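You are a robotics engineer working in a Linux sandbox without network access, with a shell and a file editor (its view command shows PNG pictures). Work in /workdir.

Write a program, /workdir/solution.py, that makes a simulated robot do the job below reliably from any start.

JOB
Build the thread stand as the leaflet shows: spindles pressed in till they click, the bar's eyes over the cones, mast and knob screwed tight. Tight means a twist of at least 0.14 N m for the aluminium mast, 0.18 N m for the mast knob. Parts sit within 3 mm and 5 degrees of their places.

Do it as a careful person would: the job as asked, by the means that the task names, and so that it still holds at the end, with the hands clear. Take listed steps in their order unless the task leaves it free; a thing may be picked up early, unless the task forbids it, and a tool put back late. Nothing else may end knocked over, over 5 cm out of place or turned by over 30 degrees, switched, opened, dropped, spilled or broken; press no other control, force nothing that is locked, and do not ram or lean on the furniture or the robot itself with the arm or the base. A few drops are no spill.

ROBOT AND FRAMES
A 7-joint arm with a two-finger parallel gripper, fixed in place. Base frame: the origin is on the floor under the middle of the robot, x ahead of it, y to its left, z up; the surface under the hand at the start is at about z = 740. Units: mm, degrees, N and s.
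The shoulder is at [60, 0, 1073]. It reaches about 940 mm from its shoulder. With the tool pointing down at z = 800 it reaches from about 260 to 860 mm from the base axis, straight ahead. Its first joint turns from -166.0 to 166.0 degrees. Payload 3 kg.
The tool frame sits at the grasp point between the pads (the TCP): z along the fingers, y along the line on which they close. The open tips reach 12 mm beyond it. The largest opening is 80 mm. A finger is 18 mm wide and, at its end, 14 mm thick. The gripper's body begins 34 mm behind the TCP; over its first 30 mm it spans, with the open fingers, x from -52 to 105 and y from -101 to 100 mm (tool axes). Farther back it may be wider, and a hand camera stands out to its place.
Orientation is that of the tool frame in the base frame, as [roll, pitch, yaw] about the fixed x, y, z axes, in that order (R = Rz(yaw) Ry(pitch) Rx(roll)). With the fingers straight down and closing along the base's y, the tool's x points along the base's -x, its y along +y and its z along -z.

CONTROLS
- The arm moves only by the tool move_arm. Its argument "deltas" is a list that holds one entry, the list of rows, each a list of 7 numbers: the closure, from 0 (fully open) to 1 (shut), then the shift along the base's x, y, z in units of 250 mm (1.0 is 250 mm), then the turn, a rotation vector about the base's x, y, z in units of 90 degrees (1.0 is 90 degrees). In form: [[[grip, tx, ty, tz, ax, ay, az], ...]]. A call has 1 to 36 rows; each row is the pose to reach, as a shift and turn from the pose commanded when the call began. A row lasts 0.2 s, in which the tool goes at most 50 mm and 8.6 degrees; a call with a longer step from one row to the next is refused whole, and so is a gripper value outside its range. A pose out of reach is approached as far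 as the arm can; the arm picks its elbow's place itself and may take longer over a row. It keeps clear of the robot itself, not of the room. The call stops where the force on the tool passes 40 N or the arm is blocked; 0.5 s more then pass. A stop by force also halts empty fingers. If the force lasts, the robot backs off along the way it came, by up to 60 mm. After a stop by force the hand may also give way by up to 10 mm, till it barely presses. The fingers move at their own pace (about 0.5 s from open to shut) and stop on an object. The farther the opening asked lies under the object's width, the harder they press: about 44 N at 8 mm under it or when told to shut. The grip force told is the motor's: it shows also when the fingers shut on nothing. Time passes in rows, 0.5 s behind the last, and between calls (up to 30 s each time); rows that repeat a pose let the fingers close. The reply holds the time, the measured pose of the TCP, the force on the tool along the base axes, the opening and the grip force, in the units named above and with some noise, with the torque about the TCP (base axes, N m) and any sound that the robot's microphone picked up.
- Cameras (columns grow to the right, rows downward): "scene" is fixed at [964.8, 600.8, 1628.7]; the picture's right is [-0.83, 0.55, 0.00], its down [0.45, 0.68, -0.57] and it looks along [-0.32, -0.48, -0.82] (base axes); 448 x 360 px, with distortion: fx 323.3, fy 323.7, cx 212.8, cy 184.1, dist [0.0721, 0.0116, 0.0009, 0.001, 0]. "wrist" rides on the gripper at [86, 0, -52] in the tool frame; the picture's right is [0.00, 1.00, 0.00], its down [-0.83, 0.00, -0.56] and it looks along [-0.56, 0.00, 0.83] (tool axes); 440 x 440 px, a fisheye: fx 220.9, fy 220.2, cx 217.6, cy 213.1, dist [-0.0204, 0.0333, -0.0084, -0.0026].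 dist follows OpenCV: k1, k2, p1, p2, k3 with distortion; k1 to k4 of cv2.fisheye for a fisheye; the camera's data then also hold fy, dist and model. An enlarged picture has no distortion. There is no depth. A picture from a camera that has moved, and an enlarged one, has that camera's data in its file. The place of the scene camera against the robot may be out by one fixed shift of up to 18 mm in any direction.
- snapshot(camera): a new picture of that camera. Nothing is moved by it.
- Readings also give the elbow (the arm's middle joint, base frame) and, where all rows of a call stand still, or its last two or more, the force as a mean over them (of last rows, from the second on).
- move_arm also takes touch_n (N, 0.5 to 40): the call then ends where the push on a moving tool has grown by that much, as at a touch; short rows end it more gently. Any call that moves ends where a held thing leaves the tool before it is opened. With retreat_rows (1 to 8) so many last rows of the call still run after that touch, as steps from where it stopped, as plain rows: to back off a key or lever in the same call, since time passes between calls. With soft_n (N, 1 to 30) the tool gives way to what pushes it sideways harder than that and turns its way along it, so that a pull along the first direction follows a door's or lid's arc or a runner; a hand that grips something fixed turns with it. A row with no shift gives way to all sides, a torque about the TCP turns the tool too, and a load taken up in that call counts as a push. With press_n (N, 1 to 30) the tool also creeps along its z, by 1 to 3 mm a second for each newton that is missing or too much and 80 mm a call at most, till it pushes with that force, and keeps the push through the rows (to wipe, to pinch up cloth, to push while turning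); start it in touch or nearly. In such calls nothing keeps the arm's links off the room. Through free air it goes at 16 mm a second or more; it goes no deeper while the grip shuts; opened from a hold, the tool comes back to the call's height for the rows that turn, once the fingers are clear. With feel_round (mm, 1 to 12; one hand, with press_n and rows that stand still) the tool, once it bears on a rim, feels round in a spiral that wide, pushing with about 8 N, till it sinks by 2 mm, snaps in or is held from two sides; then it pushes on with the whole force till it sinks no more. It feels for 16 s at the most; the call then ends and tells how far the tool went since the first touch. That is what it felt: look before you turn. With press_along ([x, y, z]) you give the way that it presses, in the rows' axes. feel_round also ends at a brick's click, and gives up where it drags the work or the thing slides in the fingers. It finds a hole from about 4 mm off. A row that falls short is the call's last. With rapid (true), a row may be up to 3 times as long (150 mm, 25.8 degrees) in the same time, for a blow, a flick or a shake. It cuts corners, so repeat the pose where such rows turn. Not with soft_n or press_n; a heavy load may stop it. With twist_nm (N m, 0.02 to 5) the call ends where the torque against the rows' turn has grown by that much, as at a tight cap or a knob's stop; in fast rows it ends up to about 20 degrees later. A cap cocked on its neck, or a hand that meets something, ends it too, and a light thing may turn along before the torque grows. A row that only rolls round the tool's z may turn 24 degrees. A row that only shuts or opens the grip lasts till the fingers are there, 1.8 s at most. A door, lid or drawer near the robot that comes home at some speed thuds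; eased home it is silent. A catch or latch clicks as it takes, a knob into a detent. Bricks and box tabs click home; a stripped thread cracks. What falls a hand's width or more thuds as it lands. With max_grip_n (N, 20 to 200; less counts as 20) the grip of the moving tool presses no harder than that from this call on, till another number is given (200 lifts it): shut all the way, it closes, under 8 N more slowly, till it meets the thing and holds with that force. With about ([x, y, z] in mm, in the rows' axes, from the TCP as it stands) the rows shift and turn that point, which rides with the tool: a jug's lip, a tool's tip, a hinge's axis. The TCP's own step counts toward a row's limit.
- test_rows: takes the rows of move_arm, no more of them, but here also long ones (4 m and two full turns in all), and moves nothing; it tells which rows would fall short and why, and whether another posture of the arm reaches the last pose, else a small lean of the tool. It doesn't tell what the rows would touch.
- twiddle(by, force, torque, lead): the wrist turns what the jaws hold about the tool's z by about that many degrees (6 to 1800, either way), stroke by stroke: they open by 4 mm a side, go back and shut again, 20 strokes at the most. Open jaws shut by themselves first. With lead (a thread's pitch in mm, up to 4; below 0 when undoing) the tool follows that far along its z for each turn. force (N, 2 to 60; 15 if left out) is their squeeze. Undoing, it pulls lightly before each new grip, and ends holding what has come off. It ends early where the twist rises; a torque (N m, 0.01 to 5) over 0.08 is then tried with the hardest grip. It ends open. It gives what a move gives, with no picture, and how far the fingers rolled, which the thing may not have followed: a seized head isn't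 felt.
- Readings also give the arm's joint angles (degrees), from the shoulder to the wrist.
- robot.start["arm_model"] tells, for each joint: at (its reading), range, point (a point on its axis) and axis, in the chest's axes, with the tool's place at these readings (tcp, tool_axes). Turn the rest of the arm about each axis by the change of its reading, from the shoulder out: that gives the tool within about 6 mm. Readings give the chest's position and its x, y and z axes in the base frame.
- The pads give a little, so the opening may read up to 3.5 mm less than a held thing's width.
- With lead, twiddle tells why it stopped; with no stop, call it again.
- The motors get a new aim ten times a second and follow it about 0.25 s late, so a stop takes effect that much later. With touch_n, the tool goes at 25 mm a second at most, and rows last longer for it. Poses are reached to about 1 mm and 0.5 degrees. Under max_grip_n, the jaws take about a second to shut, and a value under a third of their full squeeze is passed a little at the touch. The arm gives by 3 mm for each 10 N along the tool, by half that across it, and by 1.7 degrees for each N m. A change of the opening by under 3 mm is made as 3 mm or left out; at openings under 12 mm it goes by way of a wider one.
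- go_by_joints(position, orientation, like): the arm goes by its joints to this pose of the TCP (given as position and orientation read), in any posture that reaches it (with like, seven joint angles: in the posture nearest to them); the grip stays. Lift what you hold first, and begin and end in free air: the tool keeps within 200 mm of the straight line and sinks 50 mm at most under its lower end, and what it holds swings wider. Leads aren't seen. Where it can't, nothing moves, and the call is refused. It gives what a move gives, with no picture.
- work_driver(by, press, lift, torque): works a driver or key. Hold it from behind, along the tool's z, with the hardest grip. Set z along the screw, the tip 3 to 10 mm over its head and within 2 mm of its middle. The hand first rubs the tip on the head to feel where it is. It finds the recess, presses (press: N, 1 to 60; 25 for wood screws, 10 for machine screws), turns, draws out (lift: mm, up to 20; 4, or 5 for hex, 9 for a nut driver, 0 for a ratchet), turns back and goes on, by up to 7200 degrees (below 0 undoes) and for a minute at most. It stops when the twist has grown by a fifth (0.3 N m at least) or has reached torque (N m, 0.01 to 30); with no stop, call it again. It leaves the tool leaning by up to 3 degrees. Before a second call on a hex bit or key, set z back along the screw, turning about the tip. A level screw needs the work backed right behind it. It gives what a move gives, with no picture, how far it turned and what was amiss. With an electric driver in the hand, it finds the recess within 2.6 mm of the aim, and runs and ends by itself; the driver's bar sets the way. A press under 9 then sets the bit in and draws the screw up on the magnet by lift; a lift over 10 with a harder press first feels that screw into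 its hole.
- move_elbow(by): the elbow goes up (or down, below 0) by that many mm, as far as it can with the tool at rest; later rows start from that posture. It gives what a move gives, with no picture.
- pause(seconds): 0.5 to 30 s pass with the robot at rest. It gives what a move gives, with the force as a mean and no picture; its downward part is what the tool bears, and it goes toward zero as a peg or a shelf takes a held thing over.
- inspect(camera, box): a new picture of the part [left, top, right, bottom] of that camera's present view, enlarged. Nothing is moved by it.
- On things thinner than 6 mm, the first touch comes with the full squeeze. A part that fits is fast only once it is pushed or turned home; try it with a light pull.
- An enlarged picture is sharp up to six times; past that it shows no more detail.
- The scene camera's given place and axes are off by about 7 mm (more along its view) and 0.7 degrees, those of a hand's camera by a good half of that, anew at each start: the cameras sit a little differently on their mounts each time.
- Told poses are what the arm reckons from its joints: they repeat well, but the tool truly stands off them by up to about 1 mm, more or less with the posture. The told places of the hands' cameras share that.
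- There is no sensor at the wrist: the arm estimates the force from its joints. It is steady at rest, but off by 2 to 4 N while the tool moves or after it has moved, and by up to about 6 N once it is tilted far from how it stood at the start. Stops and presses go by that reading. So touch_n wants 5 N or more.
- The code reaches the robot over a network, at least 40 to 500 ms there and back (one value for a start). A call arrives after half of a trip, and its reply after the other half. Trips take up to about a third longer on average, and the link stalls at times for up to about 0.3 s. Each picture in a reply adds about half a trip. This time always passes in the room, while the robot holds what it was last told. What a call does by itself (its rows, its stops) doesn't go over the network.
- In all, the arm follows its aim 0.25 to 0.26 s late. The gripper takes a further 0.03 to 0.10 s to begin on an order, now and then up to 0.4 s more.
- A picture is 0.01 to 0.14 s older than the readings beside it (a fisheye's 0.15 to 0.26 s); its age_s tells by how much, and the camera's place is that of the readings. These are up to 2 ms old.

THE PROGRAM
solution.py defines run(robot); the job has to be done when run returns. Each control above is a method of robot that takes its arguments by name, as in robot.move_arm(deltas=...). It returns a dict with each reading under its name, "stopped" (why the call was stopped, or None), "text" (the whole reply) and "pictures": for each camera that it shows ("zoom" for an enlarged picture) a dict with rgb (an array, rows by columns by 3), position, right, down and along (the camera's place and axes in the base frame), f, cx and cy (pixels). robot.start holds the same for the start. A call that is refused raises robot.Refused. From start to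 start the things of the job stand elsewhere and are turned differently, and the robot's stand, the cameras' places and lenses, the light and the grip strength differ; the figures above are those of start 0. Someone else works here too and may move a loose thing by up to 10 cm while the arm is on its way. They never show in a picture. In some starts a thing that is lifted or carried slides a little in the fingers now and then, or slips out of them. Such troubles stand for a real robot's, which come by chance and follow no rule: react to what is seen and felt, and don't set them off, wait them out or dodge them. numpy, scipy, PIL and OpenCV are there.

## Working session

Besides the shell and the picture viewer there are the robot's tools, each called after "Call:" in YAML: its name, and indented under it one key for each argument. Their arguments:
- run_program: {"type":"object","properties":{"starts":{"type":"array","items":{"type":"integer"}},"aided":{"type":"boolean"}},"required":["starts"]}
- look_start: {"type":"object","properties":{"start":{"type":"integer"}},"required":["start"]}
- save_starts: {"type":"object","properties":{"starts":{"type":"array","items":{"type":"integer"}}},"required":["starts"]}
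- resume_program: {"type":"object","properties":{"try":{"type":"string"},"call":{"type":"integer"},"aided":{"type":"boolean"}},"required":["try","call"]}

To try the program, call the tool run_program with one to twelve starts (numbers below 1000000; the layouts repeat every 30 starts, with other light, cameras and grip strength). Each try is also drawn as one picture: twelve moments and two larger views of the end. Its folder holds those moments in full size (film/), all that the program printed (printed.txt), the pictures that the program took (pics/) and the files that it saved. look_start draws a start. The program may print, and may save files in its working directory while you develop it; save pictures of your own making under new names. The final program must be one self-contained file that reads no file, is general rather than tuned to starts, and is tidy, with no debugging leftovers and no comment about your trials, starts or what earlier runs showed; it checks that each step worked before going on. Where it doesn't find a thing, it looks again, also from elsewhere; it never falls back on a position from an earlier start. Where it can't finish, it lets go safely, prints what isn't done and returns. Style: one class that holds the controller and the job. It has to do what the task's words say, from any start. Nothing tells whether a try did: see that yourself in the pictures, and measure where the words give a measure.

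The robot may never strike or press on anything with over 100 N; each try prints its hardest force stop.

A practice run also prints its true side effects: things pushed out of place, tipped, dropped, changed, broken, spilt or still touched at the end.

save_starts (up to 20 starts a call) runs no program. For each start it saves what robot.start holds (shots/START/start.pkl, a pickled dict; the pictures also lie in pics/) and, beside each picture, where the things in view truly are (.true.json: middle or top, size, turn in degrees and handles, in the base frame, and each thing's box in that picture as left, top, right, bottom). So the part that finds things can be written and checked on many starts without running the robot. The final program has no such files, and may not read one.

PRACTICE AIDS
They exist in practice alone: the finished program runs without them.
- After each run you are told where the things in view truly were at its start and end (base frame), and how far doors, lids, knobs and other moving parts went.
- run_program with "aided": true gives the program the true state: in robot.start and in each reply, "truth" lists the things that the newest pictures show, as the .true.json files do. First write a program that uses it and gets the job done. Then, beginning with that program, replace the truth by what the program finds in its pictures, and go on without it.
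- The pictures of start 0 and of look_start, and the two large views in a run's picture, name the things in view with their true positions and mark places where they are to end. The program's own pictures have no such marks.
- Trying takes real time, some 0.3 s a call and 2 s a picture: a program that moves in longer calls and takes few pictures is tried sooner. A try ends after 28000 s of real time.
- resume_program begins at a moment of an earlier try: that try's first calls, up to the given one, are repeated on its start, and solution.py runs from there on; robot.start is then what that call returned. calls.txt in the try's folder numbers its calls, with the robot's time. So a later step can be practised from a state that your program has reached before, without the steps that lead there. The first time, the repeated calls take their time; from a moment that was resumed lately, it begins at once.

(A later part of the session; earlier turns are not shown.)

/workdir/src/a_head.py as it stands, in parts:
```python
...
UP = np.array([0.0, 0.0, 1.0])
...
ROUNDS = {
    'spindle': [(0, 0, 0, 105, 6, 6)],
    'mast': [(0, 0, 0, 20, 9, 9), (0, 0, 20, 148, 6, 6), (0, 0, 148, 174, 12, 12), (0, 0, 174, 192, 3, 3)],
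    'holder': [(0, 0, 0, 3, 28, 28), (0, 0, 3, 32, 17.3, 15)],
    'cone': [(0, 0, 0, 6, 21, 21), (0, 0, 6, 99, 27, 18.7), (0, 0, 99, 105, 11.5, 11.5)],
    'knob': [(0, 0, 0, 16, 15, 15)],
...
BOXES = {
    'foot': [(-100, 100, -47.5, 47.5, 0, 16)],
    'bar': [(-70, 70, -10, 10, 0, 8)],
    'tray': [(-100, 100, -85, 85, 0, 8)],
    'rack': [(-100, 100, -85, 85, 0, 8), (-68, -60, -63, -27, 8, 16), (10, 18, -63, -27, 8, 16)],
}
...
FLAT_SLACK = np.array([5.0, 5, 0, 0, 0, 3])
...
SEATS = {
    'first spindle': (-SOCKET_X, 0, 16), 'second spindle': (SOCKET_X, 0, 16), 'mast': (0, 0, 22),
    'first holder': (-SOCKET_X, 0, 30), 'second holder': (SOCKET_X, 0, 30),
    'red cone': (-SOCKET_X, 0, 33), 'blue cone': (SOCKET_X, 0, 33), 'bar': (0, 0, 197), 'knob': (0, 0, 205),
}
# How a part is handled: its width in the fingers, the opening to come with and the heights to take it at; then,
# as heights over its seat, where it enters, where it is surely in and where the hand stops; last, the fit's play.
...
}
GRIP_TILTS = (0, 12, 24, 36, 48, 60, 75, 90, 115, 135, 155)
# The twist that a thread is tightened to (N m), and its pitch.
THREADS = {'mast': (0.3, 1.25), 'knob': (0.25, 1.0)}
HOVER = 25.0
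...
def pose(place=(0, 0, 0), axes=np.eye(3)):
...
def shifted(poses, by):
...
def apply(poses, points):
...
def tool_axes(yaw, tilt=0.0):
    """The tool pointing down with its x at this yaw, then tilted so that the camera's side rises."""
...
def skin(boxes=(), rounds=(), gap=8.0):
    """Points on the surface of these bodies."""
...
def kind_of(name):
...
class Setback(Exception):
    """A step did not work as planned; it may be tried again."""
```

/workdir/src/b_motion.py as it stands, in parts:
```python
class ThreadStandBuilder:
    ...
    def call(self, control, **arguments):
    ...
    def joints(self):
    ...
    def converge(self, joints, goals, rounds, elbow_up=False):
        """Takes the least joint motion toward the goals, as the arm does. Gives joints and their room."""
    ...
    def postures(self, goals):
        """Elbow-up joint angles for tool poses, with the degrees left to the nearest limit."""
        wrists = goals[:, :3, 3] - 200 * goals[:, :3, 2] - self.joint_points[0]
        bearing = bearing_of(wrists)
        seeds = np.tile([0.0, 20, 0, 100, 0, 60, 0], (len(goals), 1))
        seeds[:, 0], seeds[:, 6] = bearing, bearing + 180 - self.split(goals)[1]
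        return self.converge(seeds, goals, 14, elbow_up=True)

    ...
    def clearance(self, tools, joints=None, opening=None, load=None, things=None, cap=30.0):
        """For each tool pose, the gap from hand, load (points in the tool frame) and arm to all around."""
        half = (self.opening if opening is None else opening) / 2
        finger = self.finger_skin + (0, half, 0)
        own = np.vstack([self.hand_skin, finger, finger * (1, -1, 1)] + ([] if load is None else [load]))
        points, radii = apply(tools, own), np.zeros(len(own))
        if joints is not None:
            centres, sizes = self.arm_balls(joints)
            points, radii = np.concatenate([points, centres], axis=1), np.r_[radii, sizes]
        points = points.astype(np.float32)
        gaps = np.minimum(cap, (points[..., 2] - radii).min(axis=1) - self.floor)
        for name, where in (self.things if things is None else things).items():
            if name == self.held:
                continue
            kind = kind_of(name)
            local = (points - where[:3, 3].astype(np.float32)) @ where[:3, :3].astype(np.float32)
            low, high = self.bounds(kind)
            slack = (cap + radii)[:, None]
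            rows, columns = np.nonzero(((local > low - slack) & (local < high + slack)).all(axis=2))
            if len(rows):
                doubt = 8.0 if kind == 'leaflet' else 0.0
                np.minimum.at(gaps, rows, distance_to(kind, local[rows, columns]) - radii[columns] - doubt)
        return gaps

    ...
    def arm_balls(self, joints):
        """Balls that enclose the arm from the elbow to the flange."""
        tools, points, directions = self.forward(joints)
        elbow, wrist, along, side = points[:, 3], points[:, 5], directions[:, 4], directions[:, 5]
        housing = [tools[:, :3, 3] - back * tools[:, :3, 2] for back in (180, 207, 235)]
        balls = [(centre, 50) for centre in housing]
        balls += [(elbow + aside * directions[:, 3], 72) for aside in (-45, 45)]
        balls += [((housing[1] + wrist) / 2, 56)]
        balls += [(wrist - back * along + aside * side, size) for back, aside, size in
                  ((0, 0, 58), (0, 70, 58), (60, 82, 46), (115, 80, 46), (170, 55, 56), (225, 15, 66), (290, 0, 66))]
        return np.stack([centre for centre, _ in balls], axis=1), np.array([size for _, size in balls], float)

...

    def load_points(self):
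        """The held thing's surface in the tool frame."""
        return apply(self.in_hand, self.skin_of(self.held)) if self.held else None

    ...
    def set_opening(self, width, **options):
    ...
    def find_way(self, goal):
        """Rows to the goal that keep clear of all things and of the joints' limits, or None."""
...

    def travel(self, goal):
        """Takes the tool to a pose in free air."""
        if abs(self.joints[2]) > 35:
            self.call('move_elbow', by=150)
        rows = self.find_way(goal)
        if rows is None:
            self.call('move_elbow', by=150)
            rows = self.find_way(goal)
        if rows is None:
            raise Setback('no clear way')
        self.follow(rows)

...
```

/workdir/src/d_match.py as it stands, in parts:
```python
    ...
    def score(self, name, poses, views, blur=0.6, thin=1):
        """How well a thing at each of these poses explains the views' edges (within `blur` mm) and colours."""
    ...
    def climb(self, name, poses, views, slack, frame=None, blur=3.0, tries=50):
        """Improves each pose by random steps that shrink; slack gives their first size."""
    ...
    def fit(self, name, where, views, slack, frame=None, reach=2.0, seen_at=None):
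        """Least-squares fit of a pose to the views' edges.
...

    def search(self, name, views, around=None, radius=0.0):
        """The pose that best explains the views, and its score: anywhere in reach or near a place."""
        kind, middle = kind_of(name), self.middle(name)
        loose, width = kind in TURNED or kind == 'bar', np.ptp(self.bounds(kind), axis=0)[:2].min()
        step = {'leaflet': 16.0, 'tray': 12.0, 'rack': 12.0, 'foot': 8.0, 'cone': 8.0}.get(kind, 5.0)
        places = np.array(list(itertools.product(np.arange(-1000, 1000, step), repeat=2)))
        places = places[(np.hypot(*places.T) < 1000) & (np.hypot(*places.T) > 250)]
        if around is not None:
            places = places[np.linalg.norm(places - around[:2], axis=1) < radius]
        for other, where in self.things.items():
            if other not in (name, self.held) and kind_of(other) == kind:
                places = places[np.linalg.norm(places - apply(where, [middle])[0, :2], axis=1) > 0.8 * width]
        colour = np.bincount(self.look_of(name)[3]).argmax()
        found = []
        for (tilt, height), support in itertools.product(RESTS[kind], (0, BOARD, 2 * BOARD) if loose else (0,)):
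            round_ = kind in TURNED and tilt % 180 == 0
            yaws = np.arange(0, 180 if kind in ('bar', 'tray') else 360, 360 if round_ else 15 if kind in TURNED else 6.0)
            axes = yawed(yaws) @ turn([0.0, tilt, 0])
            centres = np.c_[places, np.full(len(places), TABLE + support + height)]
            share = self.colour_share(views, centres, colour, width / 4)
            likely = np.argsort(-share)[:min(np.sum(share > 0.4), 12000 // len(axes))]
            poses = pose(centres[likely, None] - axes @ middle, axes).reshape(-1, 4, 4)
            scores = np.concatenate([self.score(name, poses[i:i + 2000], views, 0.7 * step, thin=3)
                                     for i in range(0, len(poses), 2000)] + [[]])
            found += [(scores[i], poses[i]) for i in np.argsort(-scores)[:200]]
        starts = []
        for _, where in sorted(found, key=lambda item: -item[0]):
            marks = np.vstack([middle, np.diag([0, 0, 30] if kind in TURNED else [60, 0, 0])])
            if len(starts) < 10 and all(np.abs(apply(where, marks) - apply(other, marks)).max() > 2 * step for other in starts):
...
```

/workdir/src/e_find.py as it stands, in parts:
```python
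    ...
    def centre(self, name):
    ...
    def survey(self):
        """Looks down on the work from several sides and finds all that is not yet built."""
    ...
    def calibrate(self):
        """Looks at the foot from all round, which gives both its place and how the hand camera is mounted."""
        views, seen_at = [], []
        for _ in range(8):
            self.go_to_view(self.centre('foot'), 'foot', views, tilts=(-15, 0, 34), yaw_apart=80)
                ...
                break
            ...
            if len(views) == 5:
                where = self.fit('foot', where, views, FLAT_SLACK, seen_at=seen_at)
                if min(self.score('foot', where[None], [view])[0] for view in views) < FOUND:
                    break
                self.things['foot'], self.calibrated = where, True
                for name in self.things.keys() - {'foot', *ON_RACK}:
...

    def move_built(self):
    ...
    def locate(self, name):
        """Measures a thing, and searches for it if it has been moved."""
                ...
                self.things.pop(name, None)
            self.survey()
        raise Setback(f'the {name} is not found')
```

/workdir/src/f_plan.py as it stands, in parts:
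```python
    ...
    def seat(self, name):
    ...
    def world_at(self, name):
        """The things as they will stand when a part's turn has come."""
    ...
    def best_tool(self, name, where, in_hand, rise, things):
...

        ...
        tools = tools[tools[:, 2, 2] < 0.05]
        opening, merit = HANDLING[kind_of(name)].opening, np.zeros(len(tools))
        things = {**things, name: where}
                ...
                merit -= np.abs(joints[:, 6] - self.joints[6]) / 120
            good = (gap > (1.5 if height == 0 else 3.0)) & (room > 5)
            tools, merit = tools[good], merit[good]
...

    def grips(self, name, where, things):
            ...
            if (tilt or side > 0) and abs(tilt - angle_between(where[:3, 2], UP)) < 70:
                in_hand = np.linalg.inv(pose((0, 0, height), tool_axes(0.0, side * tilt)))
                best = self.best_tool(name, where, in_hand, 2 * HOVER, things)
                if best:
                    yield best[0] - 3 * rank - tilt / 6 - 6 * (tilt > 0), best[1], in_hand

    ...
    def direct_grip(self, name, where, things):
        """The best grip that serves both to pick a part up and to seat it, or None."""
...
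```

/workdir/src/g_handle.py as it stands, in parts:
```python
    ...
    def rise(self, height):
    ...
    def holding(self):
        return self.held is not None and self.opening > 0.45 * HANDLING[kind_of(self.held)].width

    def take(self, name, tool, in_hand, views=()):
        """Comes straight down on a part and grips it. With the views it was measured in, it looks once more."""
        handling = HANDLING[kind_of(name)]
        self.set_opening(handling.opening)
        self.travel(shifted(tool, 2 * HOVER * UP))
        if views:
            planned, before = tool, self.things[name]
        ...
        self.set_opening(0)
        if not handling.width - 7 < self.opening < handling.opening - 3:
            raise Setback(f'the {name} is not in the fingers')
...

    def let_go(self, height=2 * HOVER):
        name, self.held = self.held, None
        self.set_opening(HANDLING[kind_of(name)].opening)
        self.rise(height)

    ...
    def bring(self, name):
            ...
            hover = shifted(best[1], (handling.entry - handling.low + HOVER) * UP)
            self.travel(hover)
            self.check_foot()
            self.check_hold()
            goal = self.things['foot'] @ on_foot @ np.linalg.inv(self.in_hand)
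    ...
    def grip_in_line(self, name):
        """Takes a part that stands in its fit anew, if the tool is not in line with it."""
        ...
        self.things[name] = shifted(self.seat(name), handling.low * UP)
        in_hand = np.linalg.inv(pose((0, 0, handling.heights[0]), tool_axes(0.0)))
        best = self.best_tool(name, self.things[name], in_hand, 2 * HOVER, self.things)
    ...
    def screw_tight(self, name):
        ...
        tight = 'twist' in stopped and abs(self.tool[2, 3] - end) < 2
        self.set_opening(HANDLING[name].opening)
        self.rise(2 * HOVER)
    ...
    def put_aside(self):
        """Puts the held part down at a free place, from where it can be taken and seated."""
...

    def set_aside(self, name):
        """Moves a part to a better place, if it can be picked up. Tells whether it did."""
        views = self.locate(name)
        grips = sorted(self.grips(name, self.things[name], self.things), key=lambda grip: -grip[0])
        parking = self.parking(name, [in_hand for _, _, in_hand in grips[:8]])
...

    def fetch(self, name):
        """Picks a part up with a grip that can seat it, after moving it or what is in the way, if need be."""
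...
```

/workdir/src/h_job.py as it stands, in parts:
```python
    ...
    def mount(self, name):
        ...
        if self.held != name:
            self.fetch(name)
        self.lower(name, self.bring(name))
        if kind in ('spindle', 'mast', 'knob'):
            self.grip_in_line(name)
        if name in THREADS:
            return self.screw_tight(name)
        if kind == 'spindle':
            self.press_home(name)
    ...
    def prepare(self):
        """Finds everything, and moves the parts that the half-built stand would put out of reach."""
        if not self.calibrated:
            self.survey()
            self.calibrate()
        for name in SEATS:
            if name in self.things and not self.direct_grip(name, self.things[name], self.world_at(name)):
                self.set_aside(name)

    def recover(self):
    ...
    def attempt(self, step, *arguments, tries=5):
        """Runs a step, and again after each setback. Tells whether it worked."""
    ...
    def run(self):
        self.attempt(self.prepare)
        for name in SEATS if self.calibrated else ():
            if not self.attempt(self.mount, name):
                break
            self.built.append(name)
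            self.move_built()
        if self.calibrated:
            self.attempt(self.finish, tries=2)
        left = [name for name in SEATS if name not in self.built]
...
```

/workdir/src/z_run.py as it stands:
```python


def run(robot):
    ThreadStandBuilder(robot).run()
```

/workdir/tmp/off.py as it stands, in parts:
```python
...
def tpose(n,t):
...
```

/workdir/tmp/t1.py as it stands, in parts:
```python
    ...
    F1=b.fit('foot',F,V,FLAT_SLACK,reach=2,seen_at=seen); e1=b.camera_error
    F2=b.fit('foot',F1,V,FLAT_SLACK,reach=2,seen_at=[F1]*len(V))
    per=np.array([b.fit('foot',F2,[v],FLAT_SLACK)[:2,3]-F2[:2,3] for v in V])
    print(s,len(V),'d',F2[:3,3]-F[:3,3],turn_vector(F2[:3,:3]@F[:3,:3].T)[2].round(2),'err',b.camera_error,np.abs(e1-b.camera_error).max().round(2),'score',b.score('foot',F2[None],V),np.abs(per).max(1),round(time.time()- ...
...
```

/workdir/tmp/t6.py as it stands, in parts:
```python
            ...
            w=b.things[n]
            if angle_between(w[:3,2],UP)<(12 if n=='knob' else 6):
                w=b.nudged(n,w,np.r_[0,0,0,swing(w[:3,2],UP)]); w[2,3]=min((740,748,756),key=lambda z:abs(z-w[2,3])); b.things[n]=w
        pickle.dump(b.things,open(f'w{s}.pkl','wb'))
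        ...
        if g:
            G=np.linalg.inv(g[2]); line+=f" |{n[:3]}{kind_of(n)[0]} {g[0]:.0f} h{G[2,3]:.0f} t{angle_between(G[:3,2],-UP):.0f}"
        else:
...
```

```bash
cd /workdir; python3 - <<'E'
import re
s=open('src/a_head.py').read()
a=s.index("# How a part is handled"); b=s.index("GRIP_TILTS")
s=s[:a]+'''# How a part is handled: the points (x, z) to take it at; then, as heights over its seat, where it enters,
# where it is surely in and where the hand stops; last, the play of the fit.
Handling = namedtuple('Handling', 'points entry inside low play')
HANDLING = {
    'spindle': Handling([(0, 85), (0, 78), (0, 55)], 14, 7, 1.3, 1.8),
    'mast': Handling([(0, 168), (0, 160), (0, 120)], 13, 8.5, 5, 1.4),
    'holder': Handling([(0, 28), (0, 32), (0, 22)], 91, 75, 37, 1.8),
    'cone': Handling([(0, 86), (0, 77), (0, 62), (0, 46), (0, 30), (0, 17)], 88, 15, 0, 3.5),
    'bar': Handling([(0, 13.5), (0, 15), (24, 13.5), (-24, 13.5), (48, 14), (-48, 14)], 17, 9, 0, 1.1),
    'knob': Handling([(0, 15), (0, 17.5), (0, 10)], 9, 7.9, 6.5, 1.1),
}
'''+s[b:]
open('src/a_head.py','w').write(s)

s=open('src/b_motion.py').read()
s=s.replace("        return self.converge(seeds, goals, 14, elbow_up=True)","        return self.converge(self.converge(seeds, goals, 10, elbow_up=True)[0], goals, 3)")
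s=s.replace("doubt = 8.0 if kind","doubt = 4.0 if kind")
s=s.replace("[(elbow + aside * directions[:, 3], 72) for aside in (-45, 45)]","[(elbow + aside * directions[:, 3], 60) for aside in (-58, -20, 20, 58)]")
s=s.replace("(170, 55, 56), (225, 15, 66), (290, 0, 66))]","(170, 55, 54), (215, 15, 60), (260, 0, 60),\n                   (305, 0, 60))]")
s=s.replace('''    def load_points(self):''','''    def width_in(self, name, in_hand, margin=0.0):
        """How wide a part is between the pads, or within a margin about them."""
        x, y, z = apply(in_hand, skin(BOXES.get(kind_of(name), ()), ROUNDS.get(kind_of(name), ()), gap=3.0)).T
        return 2 * np.abs(y[(np.abs(x) < 9 + margin) & (np.abs(z - 3) < 9 + margin)]).max(initial=0)

    def opening_for(self, name, in_hand):
        return min(80.0, self.width_in(name, in_hand, 2.0) + 13)

    def load_points(self):''')
open('src/b_motion.py','w').write(s)

s=open('src/f_plan.py').read()
s=s.replace("HANDLING[kind_of(name)].opening, np.zeros","self.opening_for(name, in_hand), np.zeros")
s=s.replace("        handling = HANDLING[kind_of(name)]\n        for tilt, (rank, height), side in itertools.product(GRIP_TILTS, enumerate(handling.heights), (1.0, -1.0)):",
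"        points = HANDLING[kind_of(name)].points\n        for tilt, (rank, (x, z)), side in itertools.product(GRIP_TILTS, enumerate(points), (1.0, -1.0)):")
s=s.replace("pose((0, 0, height), tool_axes(0.0, side * tilt))","pose((x, 0, z), tool_axes(0.0, side * tilt))")
s=s.replace("best[0] - 3 * rank","best[0] - 2 * rank")
s=s.replace("(gap > (1.5 if height == 0 else 3.0))","(gap > (1.2 if height == 0 else 2.5))")
open('src/f_plan.py','w').write(s)

s=open('src/d_match.py').read()
s=s.replace("12000 // len(axes)","24000 // len(axes)")
s=s.replace('''    def search(self, name, views, around=None, radius=0.0):
        """The pose that best explains the views, and its score: anywhere in reach or near a place."""''','''    def search(self, name, views):
        """The pose within reach that best explains the views, and its score."""''')
s=s.replace('''        if around is not None:
            places = places[np.linalg.norm(places - around[:2], axis=1) < radius]
''','''        if 'foot' in self.things and name != 'foot':
            places = places[np.linalg.norm(places - self.things['foot'][:2, 3], axis=1) < (650 if loose else 480)]
''')
open('src/d_match.py','w').write(s)

s=open('src/e_find.py').read()
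s=s.replace('''                where = self.fit('foot', where, views, FLAT_SLACK, seen_at=seen_at)
''','''                where = self.fit('foot', where, views, FLAT_SLACK, seen_at=seen_at)
                where = self.fit('foot', where, views + self.overviews, FLAT_SLACK, seen_at=[where] * 5 + [
                    self.climb('foot', where[None], [view], FLAT_SLACK)[0] for view in self.overviews])
''')
open('src/e_find.py','w').write(s)

s=open('src/g_handle.py').read()
s=s.replace("self.opening > 0.45 * HANDLING[kind_of(self.held)].width","self.opening > 4")
s=s.replace('''        handling = HANDLING[kind_of(name)]
        self.set_opening(handling.opening)
        self.travel(shifted(tool, 2 * HOVER * UP))
''','''        self.set_opening(self.opening_for(name, in_hand))
        self.travel(shifted(tool, 2 * HOVER * UP))
        self.lift_elbow()
''')
s=s.replace("if not handling.width - 7 < self.opening < handling.opening - 3:","if not -7 < self.opening - self.width_in(name, in_hand) < 4:")
s=s.replace("        self.set_opening(HANDLING[kind_of(name)].opening)\n","        self.set_opening(self.opening_for(name, self.in_hand))\n")
s=s.replace("            self.travel(hover)\n","            self.travel(hover)\n            self.lift_elbow()\n")
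s=s.replace("pose((0, 0, handling.heights[0]), tool_axes(0.0))","pose((0, 0, handling.points[0][1]), tool_axes(0.0))")
s=s.replace("self.set_opening(HANDLING[name].opening)","self.set_opening(self.opening_for(name, self.in_hand))")
s=s.replace('''    def set_aside(self, name):
        """Moves a part to a better place, if it can be picked up. Tells whether it did."""
        views = self.locate(name)
''','''    def set_aside(self, name, views):
        """Moves a part to a better place, if it can be picked up. Tells whether it did."""
''')
a=s.index("    def fetch(self")
s=s[:a]+'''    def choose_grip(self, name):
        """A grip that will seat the part at its turn, and the views of it.

        Where there is none, the part is moved first, or else what is in the way.
        """
        for _ in range(4):
            views = self.locate(name)
            grip = self.direct_grip(name, self.things[name], self.world_at(name))
            if grip:
                return *grip[1:], views
            if not self.set_aside(name, views):
                others = [other for other in SEATS if other in self.things and other not in (name, *self.built)
                          and kind_of(other) not in ('spindle', 'mast')]
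                others.sort(key=lambda other: np.linalg.norm(self.centre(other) - self.centre(name)))
                if not any(self.set_aside(other, self.locate(other)) for other in others[:2]):
                    break
        raise Setback(f'the {name} cannot be gripped')
'''
open('src/g_handle.py','w').write(s)

s=open('src/h_job.py').read()
s=s.replace("            self.fetch(name)\n","            self.take(name, *self.choose_grip(name))\n            self.rise(2 * HOVER)\n")
s=s.replace('''        if kind in ('spindle', 'mast', 'knob'):
            self.grip_in_line(name)
        if name in THREADS:
''','''        if name in THREADS:
            self.grip_in_line(name)
''')
s=s.replace('''        """Finds everything, and moves the parts that the half-built stand would put out of reach."""
        if not self.calibrated:
            self.survey()
            self.calibrate()
        for name in SEATS:
            if name in self.things and not self.direct_grip(name, self.things[name], self.world_at(name)):
                self.set_aside(name)
''','''        self.survey()
        self.calibrate()

    def make_ready(self, name):
        """Moves a part now if the half-built stand would leave no way to take it to its seat."""
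        if self.held:
            self.put_aside()
        if name in self.things and not self.direct_grip(name, self.things[name], self.world_at(name)):
            self.choose_grip(name)
''')
s=s.replace('''        self.attempt(self.prepare)
        for name in SEATS if self.calibrated else ():
            if not self.attempt(self.mount, name):
                break
            self.built.append(name)
            self.move_built()
        if self.calibrated:
''','''        if self.attempt(self.prepare):
            for name in SEATS:
                self.attempt(self.make_ready, name, tries=2)
            for name in SEATS:
                if not self.attempt(self.mount, name):
                    break
                self.built.append(name)
                self.move_built()
''')
open('src/h_job.py','w').write(s)
s=open('src/b_motion.py').read()
s=s.replace('''        if abs(self.joints[2]) > 35:
            self.call('move_elbow', by=150)
        rows = self.find_way(goal)
        if rows is None:
            self.call('move_elbow', by=150)
''','''        self.lift_elbow(30)
        rows = self.find_way(goal)
        if rows is None:
            self.lift_elbow(0)
''').replace('''    def travel(self, goal):''','''    def lift_elbow(self, swivel=8.0):
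        """Brings the elbow back to the top if it has swung aside by more than this."""
        if abs(self.joints[2]) > swivel:
            self.call('move_elbow', by=150)

    def travel(self, goal):''')
open('src/b_motion.py','w').write(s)
E
./build.sh exp/e4.py; cd tmp; python3 - <<'E'
s=open('t1.py').read()
s=s.replace("    F2=b.fit('foot',F1,V,FLAT_SLACK,reach=2,seen_at=[F1]*len(V))","    O=D['survey'][1::2]; b.things['leaflet']=tpose('leaflet',T['leaflet']); F2=b.fit('foot',F1,V+O,FLAT_SLACK,seen_at=[F1]*len(V)+[b.climb('foot',F1[None],[v],FLAT_SLACK)[0] for v in O])").replace("for v in V])","for v in V+O])")
open('t1.py','w').write(s)
s=open('t6.py').read()
s=s.replace("h{G[2,3]:.0f}","x{G[0,3]:.0f}h{G[2,3]:.0f}").replace("(12 if n=='knob' else 6)","(25 if n=='knob' and T[n]['tilt']==0 else 6)").replace("w[2,3]=min((740,748,756),key=lambda z:abs(z-w[2,3]))","w[2,3]=T[n]['foot_top_z'][0] if n=='knob' else min((740,748,756),key=lambda z:abs(z-w[2,3]))")
open('t6.py','w').write(s)
E
python3 t1.py; rm w*.pkl; python3 t6.py 1 3 4 6 7 8 > o1 & python3 t6.py 9 10 12 15 18 19 > o2; wait; cat o1 o2 | grep -v leaflet
```

```text
1 5 d [ 0.52 -0.47  0.  ] -0.27 err [ 4.95 -1.41 -0.49 -0.01  0.02 -0.49] 0.64 score [0.63] [0.11 0.15 0.18 0.09 0.04 0.41 0.36 0.21] 1.9
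3 5 d [ 0.54 -0.97  0.  ] -0.39 err [ 0.96 -2.91 -0.73 -0.09 -0.25 -0.49] 0.53 score [0.72] [0.13 0.08 0.07 0.2  0.06 0.15 0.3  0.16] 1.8
4 5 d [-0.43  0.53  0.  ] 0.15 err [-2.81 -1.49 -4.06  0.06  0.1  -0.37] 1.93 score [0.59] [0.49 0.4  0.48 0.98 0.3  0.24 0.19 0.08] 1.8
6 5 d [ 1.04 -0.23  0.  ] -0.44 err [ 3.63  3.59 -5.9  -0.09 -0.12 -0.06] 1.21 score [0.6] [0.05 0.82 0.23 0.54 0.54 0.03 0.19 0.17] 1.8
7 5 d [0.22 0.   0.  ] -0.15 err [-5.72 -0.4   2.33 -0.54  0.05 -0.14] 1.22 score [0.61] [0.23 0.1  0.05 0.09 0.3  0.09 0.35 0.24] 1.9
8 5 d [-0.15  0.22  0.  ] -0.48 err [-0.3   6.22  0.77  0.07  0.33  0.14] 0.87 score [0.59] [0.16 0.6  0.18 0.33 0.05 0.16 0.11 0.09] 1.9
9 5 d [-0.46 -0.25  0.  ] -0.18 err [-0.15 -0.05 -4.03  0.19  0.28 -0.15] 0.56 score [0.66] [0.09 0.1  0.12 0.14 0.16 0.53 0.18 0.2 ] 1.9
10 5 d [-0.74  0.35  0.  ] 0.1 err [ 2.01  3.89 -3.28 -0.15 -0.05 -0.25] 0.29 score [0.67] [0.06 0.2  0.23 0.69 0.2  0.21 0.35 0.15] 1.9
12 5 d [-0.22 -0.39  0.  ] -0.35 err [ 4.09 -0.36 -0.15  0.03 -0.21 -0.21] 0.27 score [0.71] [0.05 0.69 0.17 0.4  0.23 0.22 0.32 0.21] 2.0
15 5 d [-0.77 -0.77  0.  ] -0.19 err [ 0.33 -0.5  -2.02 -0.36 -0.02 -0.27] 0.63 score [0.68] [0.25 0.13 0.09 0.28 0.24 0.41 0.13 0.4 ] 1.8
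18 5 d [-0.52 -0.02  0.  ] -0.03 err [-0.37 -0.46  5.87 -0.35  0.09 -0.22] 0.61 score [0.62] [0.04 0.4  0.05 0.33 0.21 0.16 0.2  0.06] 1.8
19 5 d [ 0.04 -1.    0.  ] -0.53 err [ 2.27  0.87 -1.48 -0.5  -0.2   0.34] 0.36 score [0.62] [0.17 0.07 0.07 0.1  0.14 0.17 0.51 0.16] 1.8
 1 |firs 74 x0h85 t0 |secs 74 x0h85 t0 |masm 75 x0h168 t0 |firh 77 x0h28 t0 |sech 78 x0h28 t0 |redc 62 x0h86 t36 |bluc 77 x0h86 t0 |barb 74 x0h14 t0 |knok 73 x0h15 t0 7
 3 |firs 74 x0h85 t0 |secs 73 x0h85 t0 |masm 75 x0h168 t0 |firh 77 x0h28 t0 |sech 77 x0h28 t0 |redc 76 x0h86 t0 |blue cone NONE grips20 park(0, [[-0.0, -0.0, 1.0], [798.7, 307.4, 748.0]]) |barb 58 x48h14 t0 |knok 73 x0h15 t0 64
 4 |firs 64 x0h85 t12 |secs 74 x0h85 t0 |masm 73 x0h168 t0 |firh 69 x0h28 t12 |sech 69 x0h28 t12 |redc 68 x0h86 t12 |bluc 50 x0h77 t90 |barb 70 x0h14 t0 |knok 68 x0h18 t0 26
 6 |firs 74 x0h85 t0 |secs 73 x0h85 t0 |masm 66 x0h168 t12 |firh 76 x0h28 t0 |sech 78 x0h28 t0 |redc 76 x0h86 t0 |blue cone NONE grips2 parkNone |bar NONE grips0 parkNone |knok 72 x0h15 t0 191
 7 |firs 74 x0h85 t0 |secs 74 x0h85 t0 |masm 75 x0h168 t0 |firh 78 x0h28 t0 |sech 77 x0h28 t0 |redc 77 x0h86 t0 |bluc 76 x0h86 t0 |barb 74 x0h14 t0 |knok 66 x0h18 t0 6
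 8 |firs 74 x0h85 t0 |secs 74 x0h85 t0 |masm 75 x0h168 t0 |firh 76 x0h28 t0 |sech 78 x0h28 t0 |redc 76 x0h86 t0 |bluc 77 x0h86 t0 |barb 74 x0h14 t0 |knok 73 x0h15 t0 3
 9 |firs 74 x0h85 t0 |secs 74 x0h85 t0 |masm 75 x0h168 t0 |firh 78 x0h28 t0 |sech 78 x0h28 t0 |redc 44 x0h30 t75 |bluc 76 x0h86 t0 |barb 74 x0h14 t0 |knok 73 x0h15 t0 10
10 |firs 74 x0h85 t0 |secs 74 x0h85 t0 |masm 75 x0h168 t0 |firh 77 x0h28 t0 |sech 78 x0h28 t0 |redc 76 x0h86 t0 |blue cone NONE grips13 park(0, [[0.7, 0.7, -0.1], [388.0, -462.0, 767.1]]) |barb 74 x0h14 t0 |knok 73 x0h15 t0 41
12 |firs 74 x0h85 t0 |secs 74 x0h85 t0 |masm 75 x0h168 t0 |firh 78 x0h28 t0 |sech 77 x0h28 t0 |redc 77 x0h86 t0 |bluc 76 x0h86 t0 |barb 73 x0h14 t0 |knob NONE grips0 parkNone 9
15 |firs 74 x0h85 t0 |secs 73 x0h85 t0 |masm 75 x0h168 t0 |firh 78 x0h28 t0 |sech 77 x0h28 t0 |redc 57 x0h86 t60 |bluc 76 x0h86 t0 |barb 73 x0h14 t0 |knok 73 x0h15 t0 7
18 |firs 74 x0h85 t0 |secs 74 x0h85 t0 |masm 75 x0h168 t0 |firh 77 x0h28 t0 |sech 78 x0h28 t0 |redc 76 x0h86 t0 |bluc 76 x0h86 t0 |barb 74 x0h14 t0 |knok 71 x0h18 t0 6
19 |firs 74 x0h85 t0 |secs 74 x0h85 t0 |masm 75 x0h168 t0 |firh 77 x0h28 t0 |sech 77 x0h28 t0 |redc 50 x0h86 t36 |blue cone NONE grips13 park(1, [[0.0, 0.0, 1.0], [100.0, 500.0, 740.0]]) |barb 67 x0h14 t0 |knok 73 x0h15 t0 20
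```

```bash
cd /workdir && ls && wc -l src/*.py exp/dev.py && cat build.sh
```

```text
__pycache__
base.py
build.sh
core.py
exp
mont.py
pics
runs
shots
solution.py
src
start0
tmp
  256 src/a_head.py
  284 src/b_motion.py
   86 src/c_camera.py
  257 src/d_match.py
  135 src/e_find.py
   97 src/f_plan.py
  175 src/g_handle.py
   85 src/h_job.py
    4 src/z_run.py
   46 exp/dev.py
 1425 total
#!/bin/bash
# usage: build.sh [experiment tail]
cd /workdir; cat src/[a-y]_*.py > core.py
if [ -n "$1" ]; then cat core.py exp/dev.py "$@" > solution.py; else cat core.py src/z_run.py > solution.py; fi
python3 -m py_compile solution.py
```

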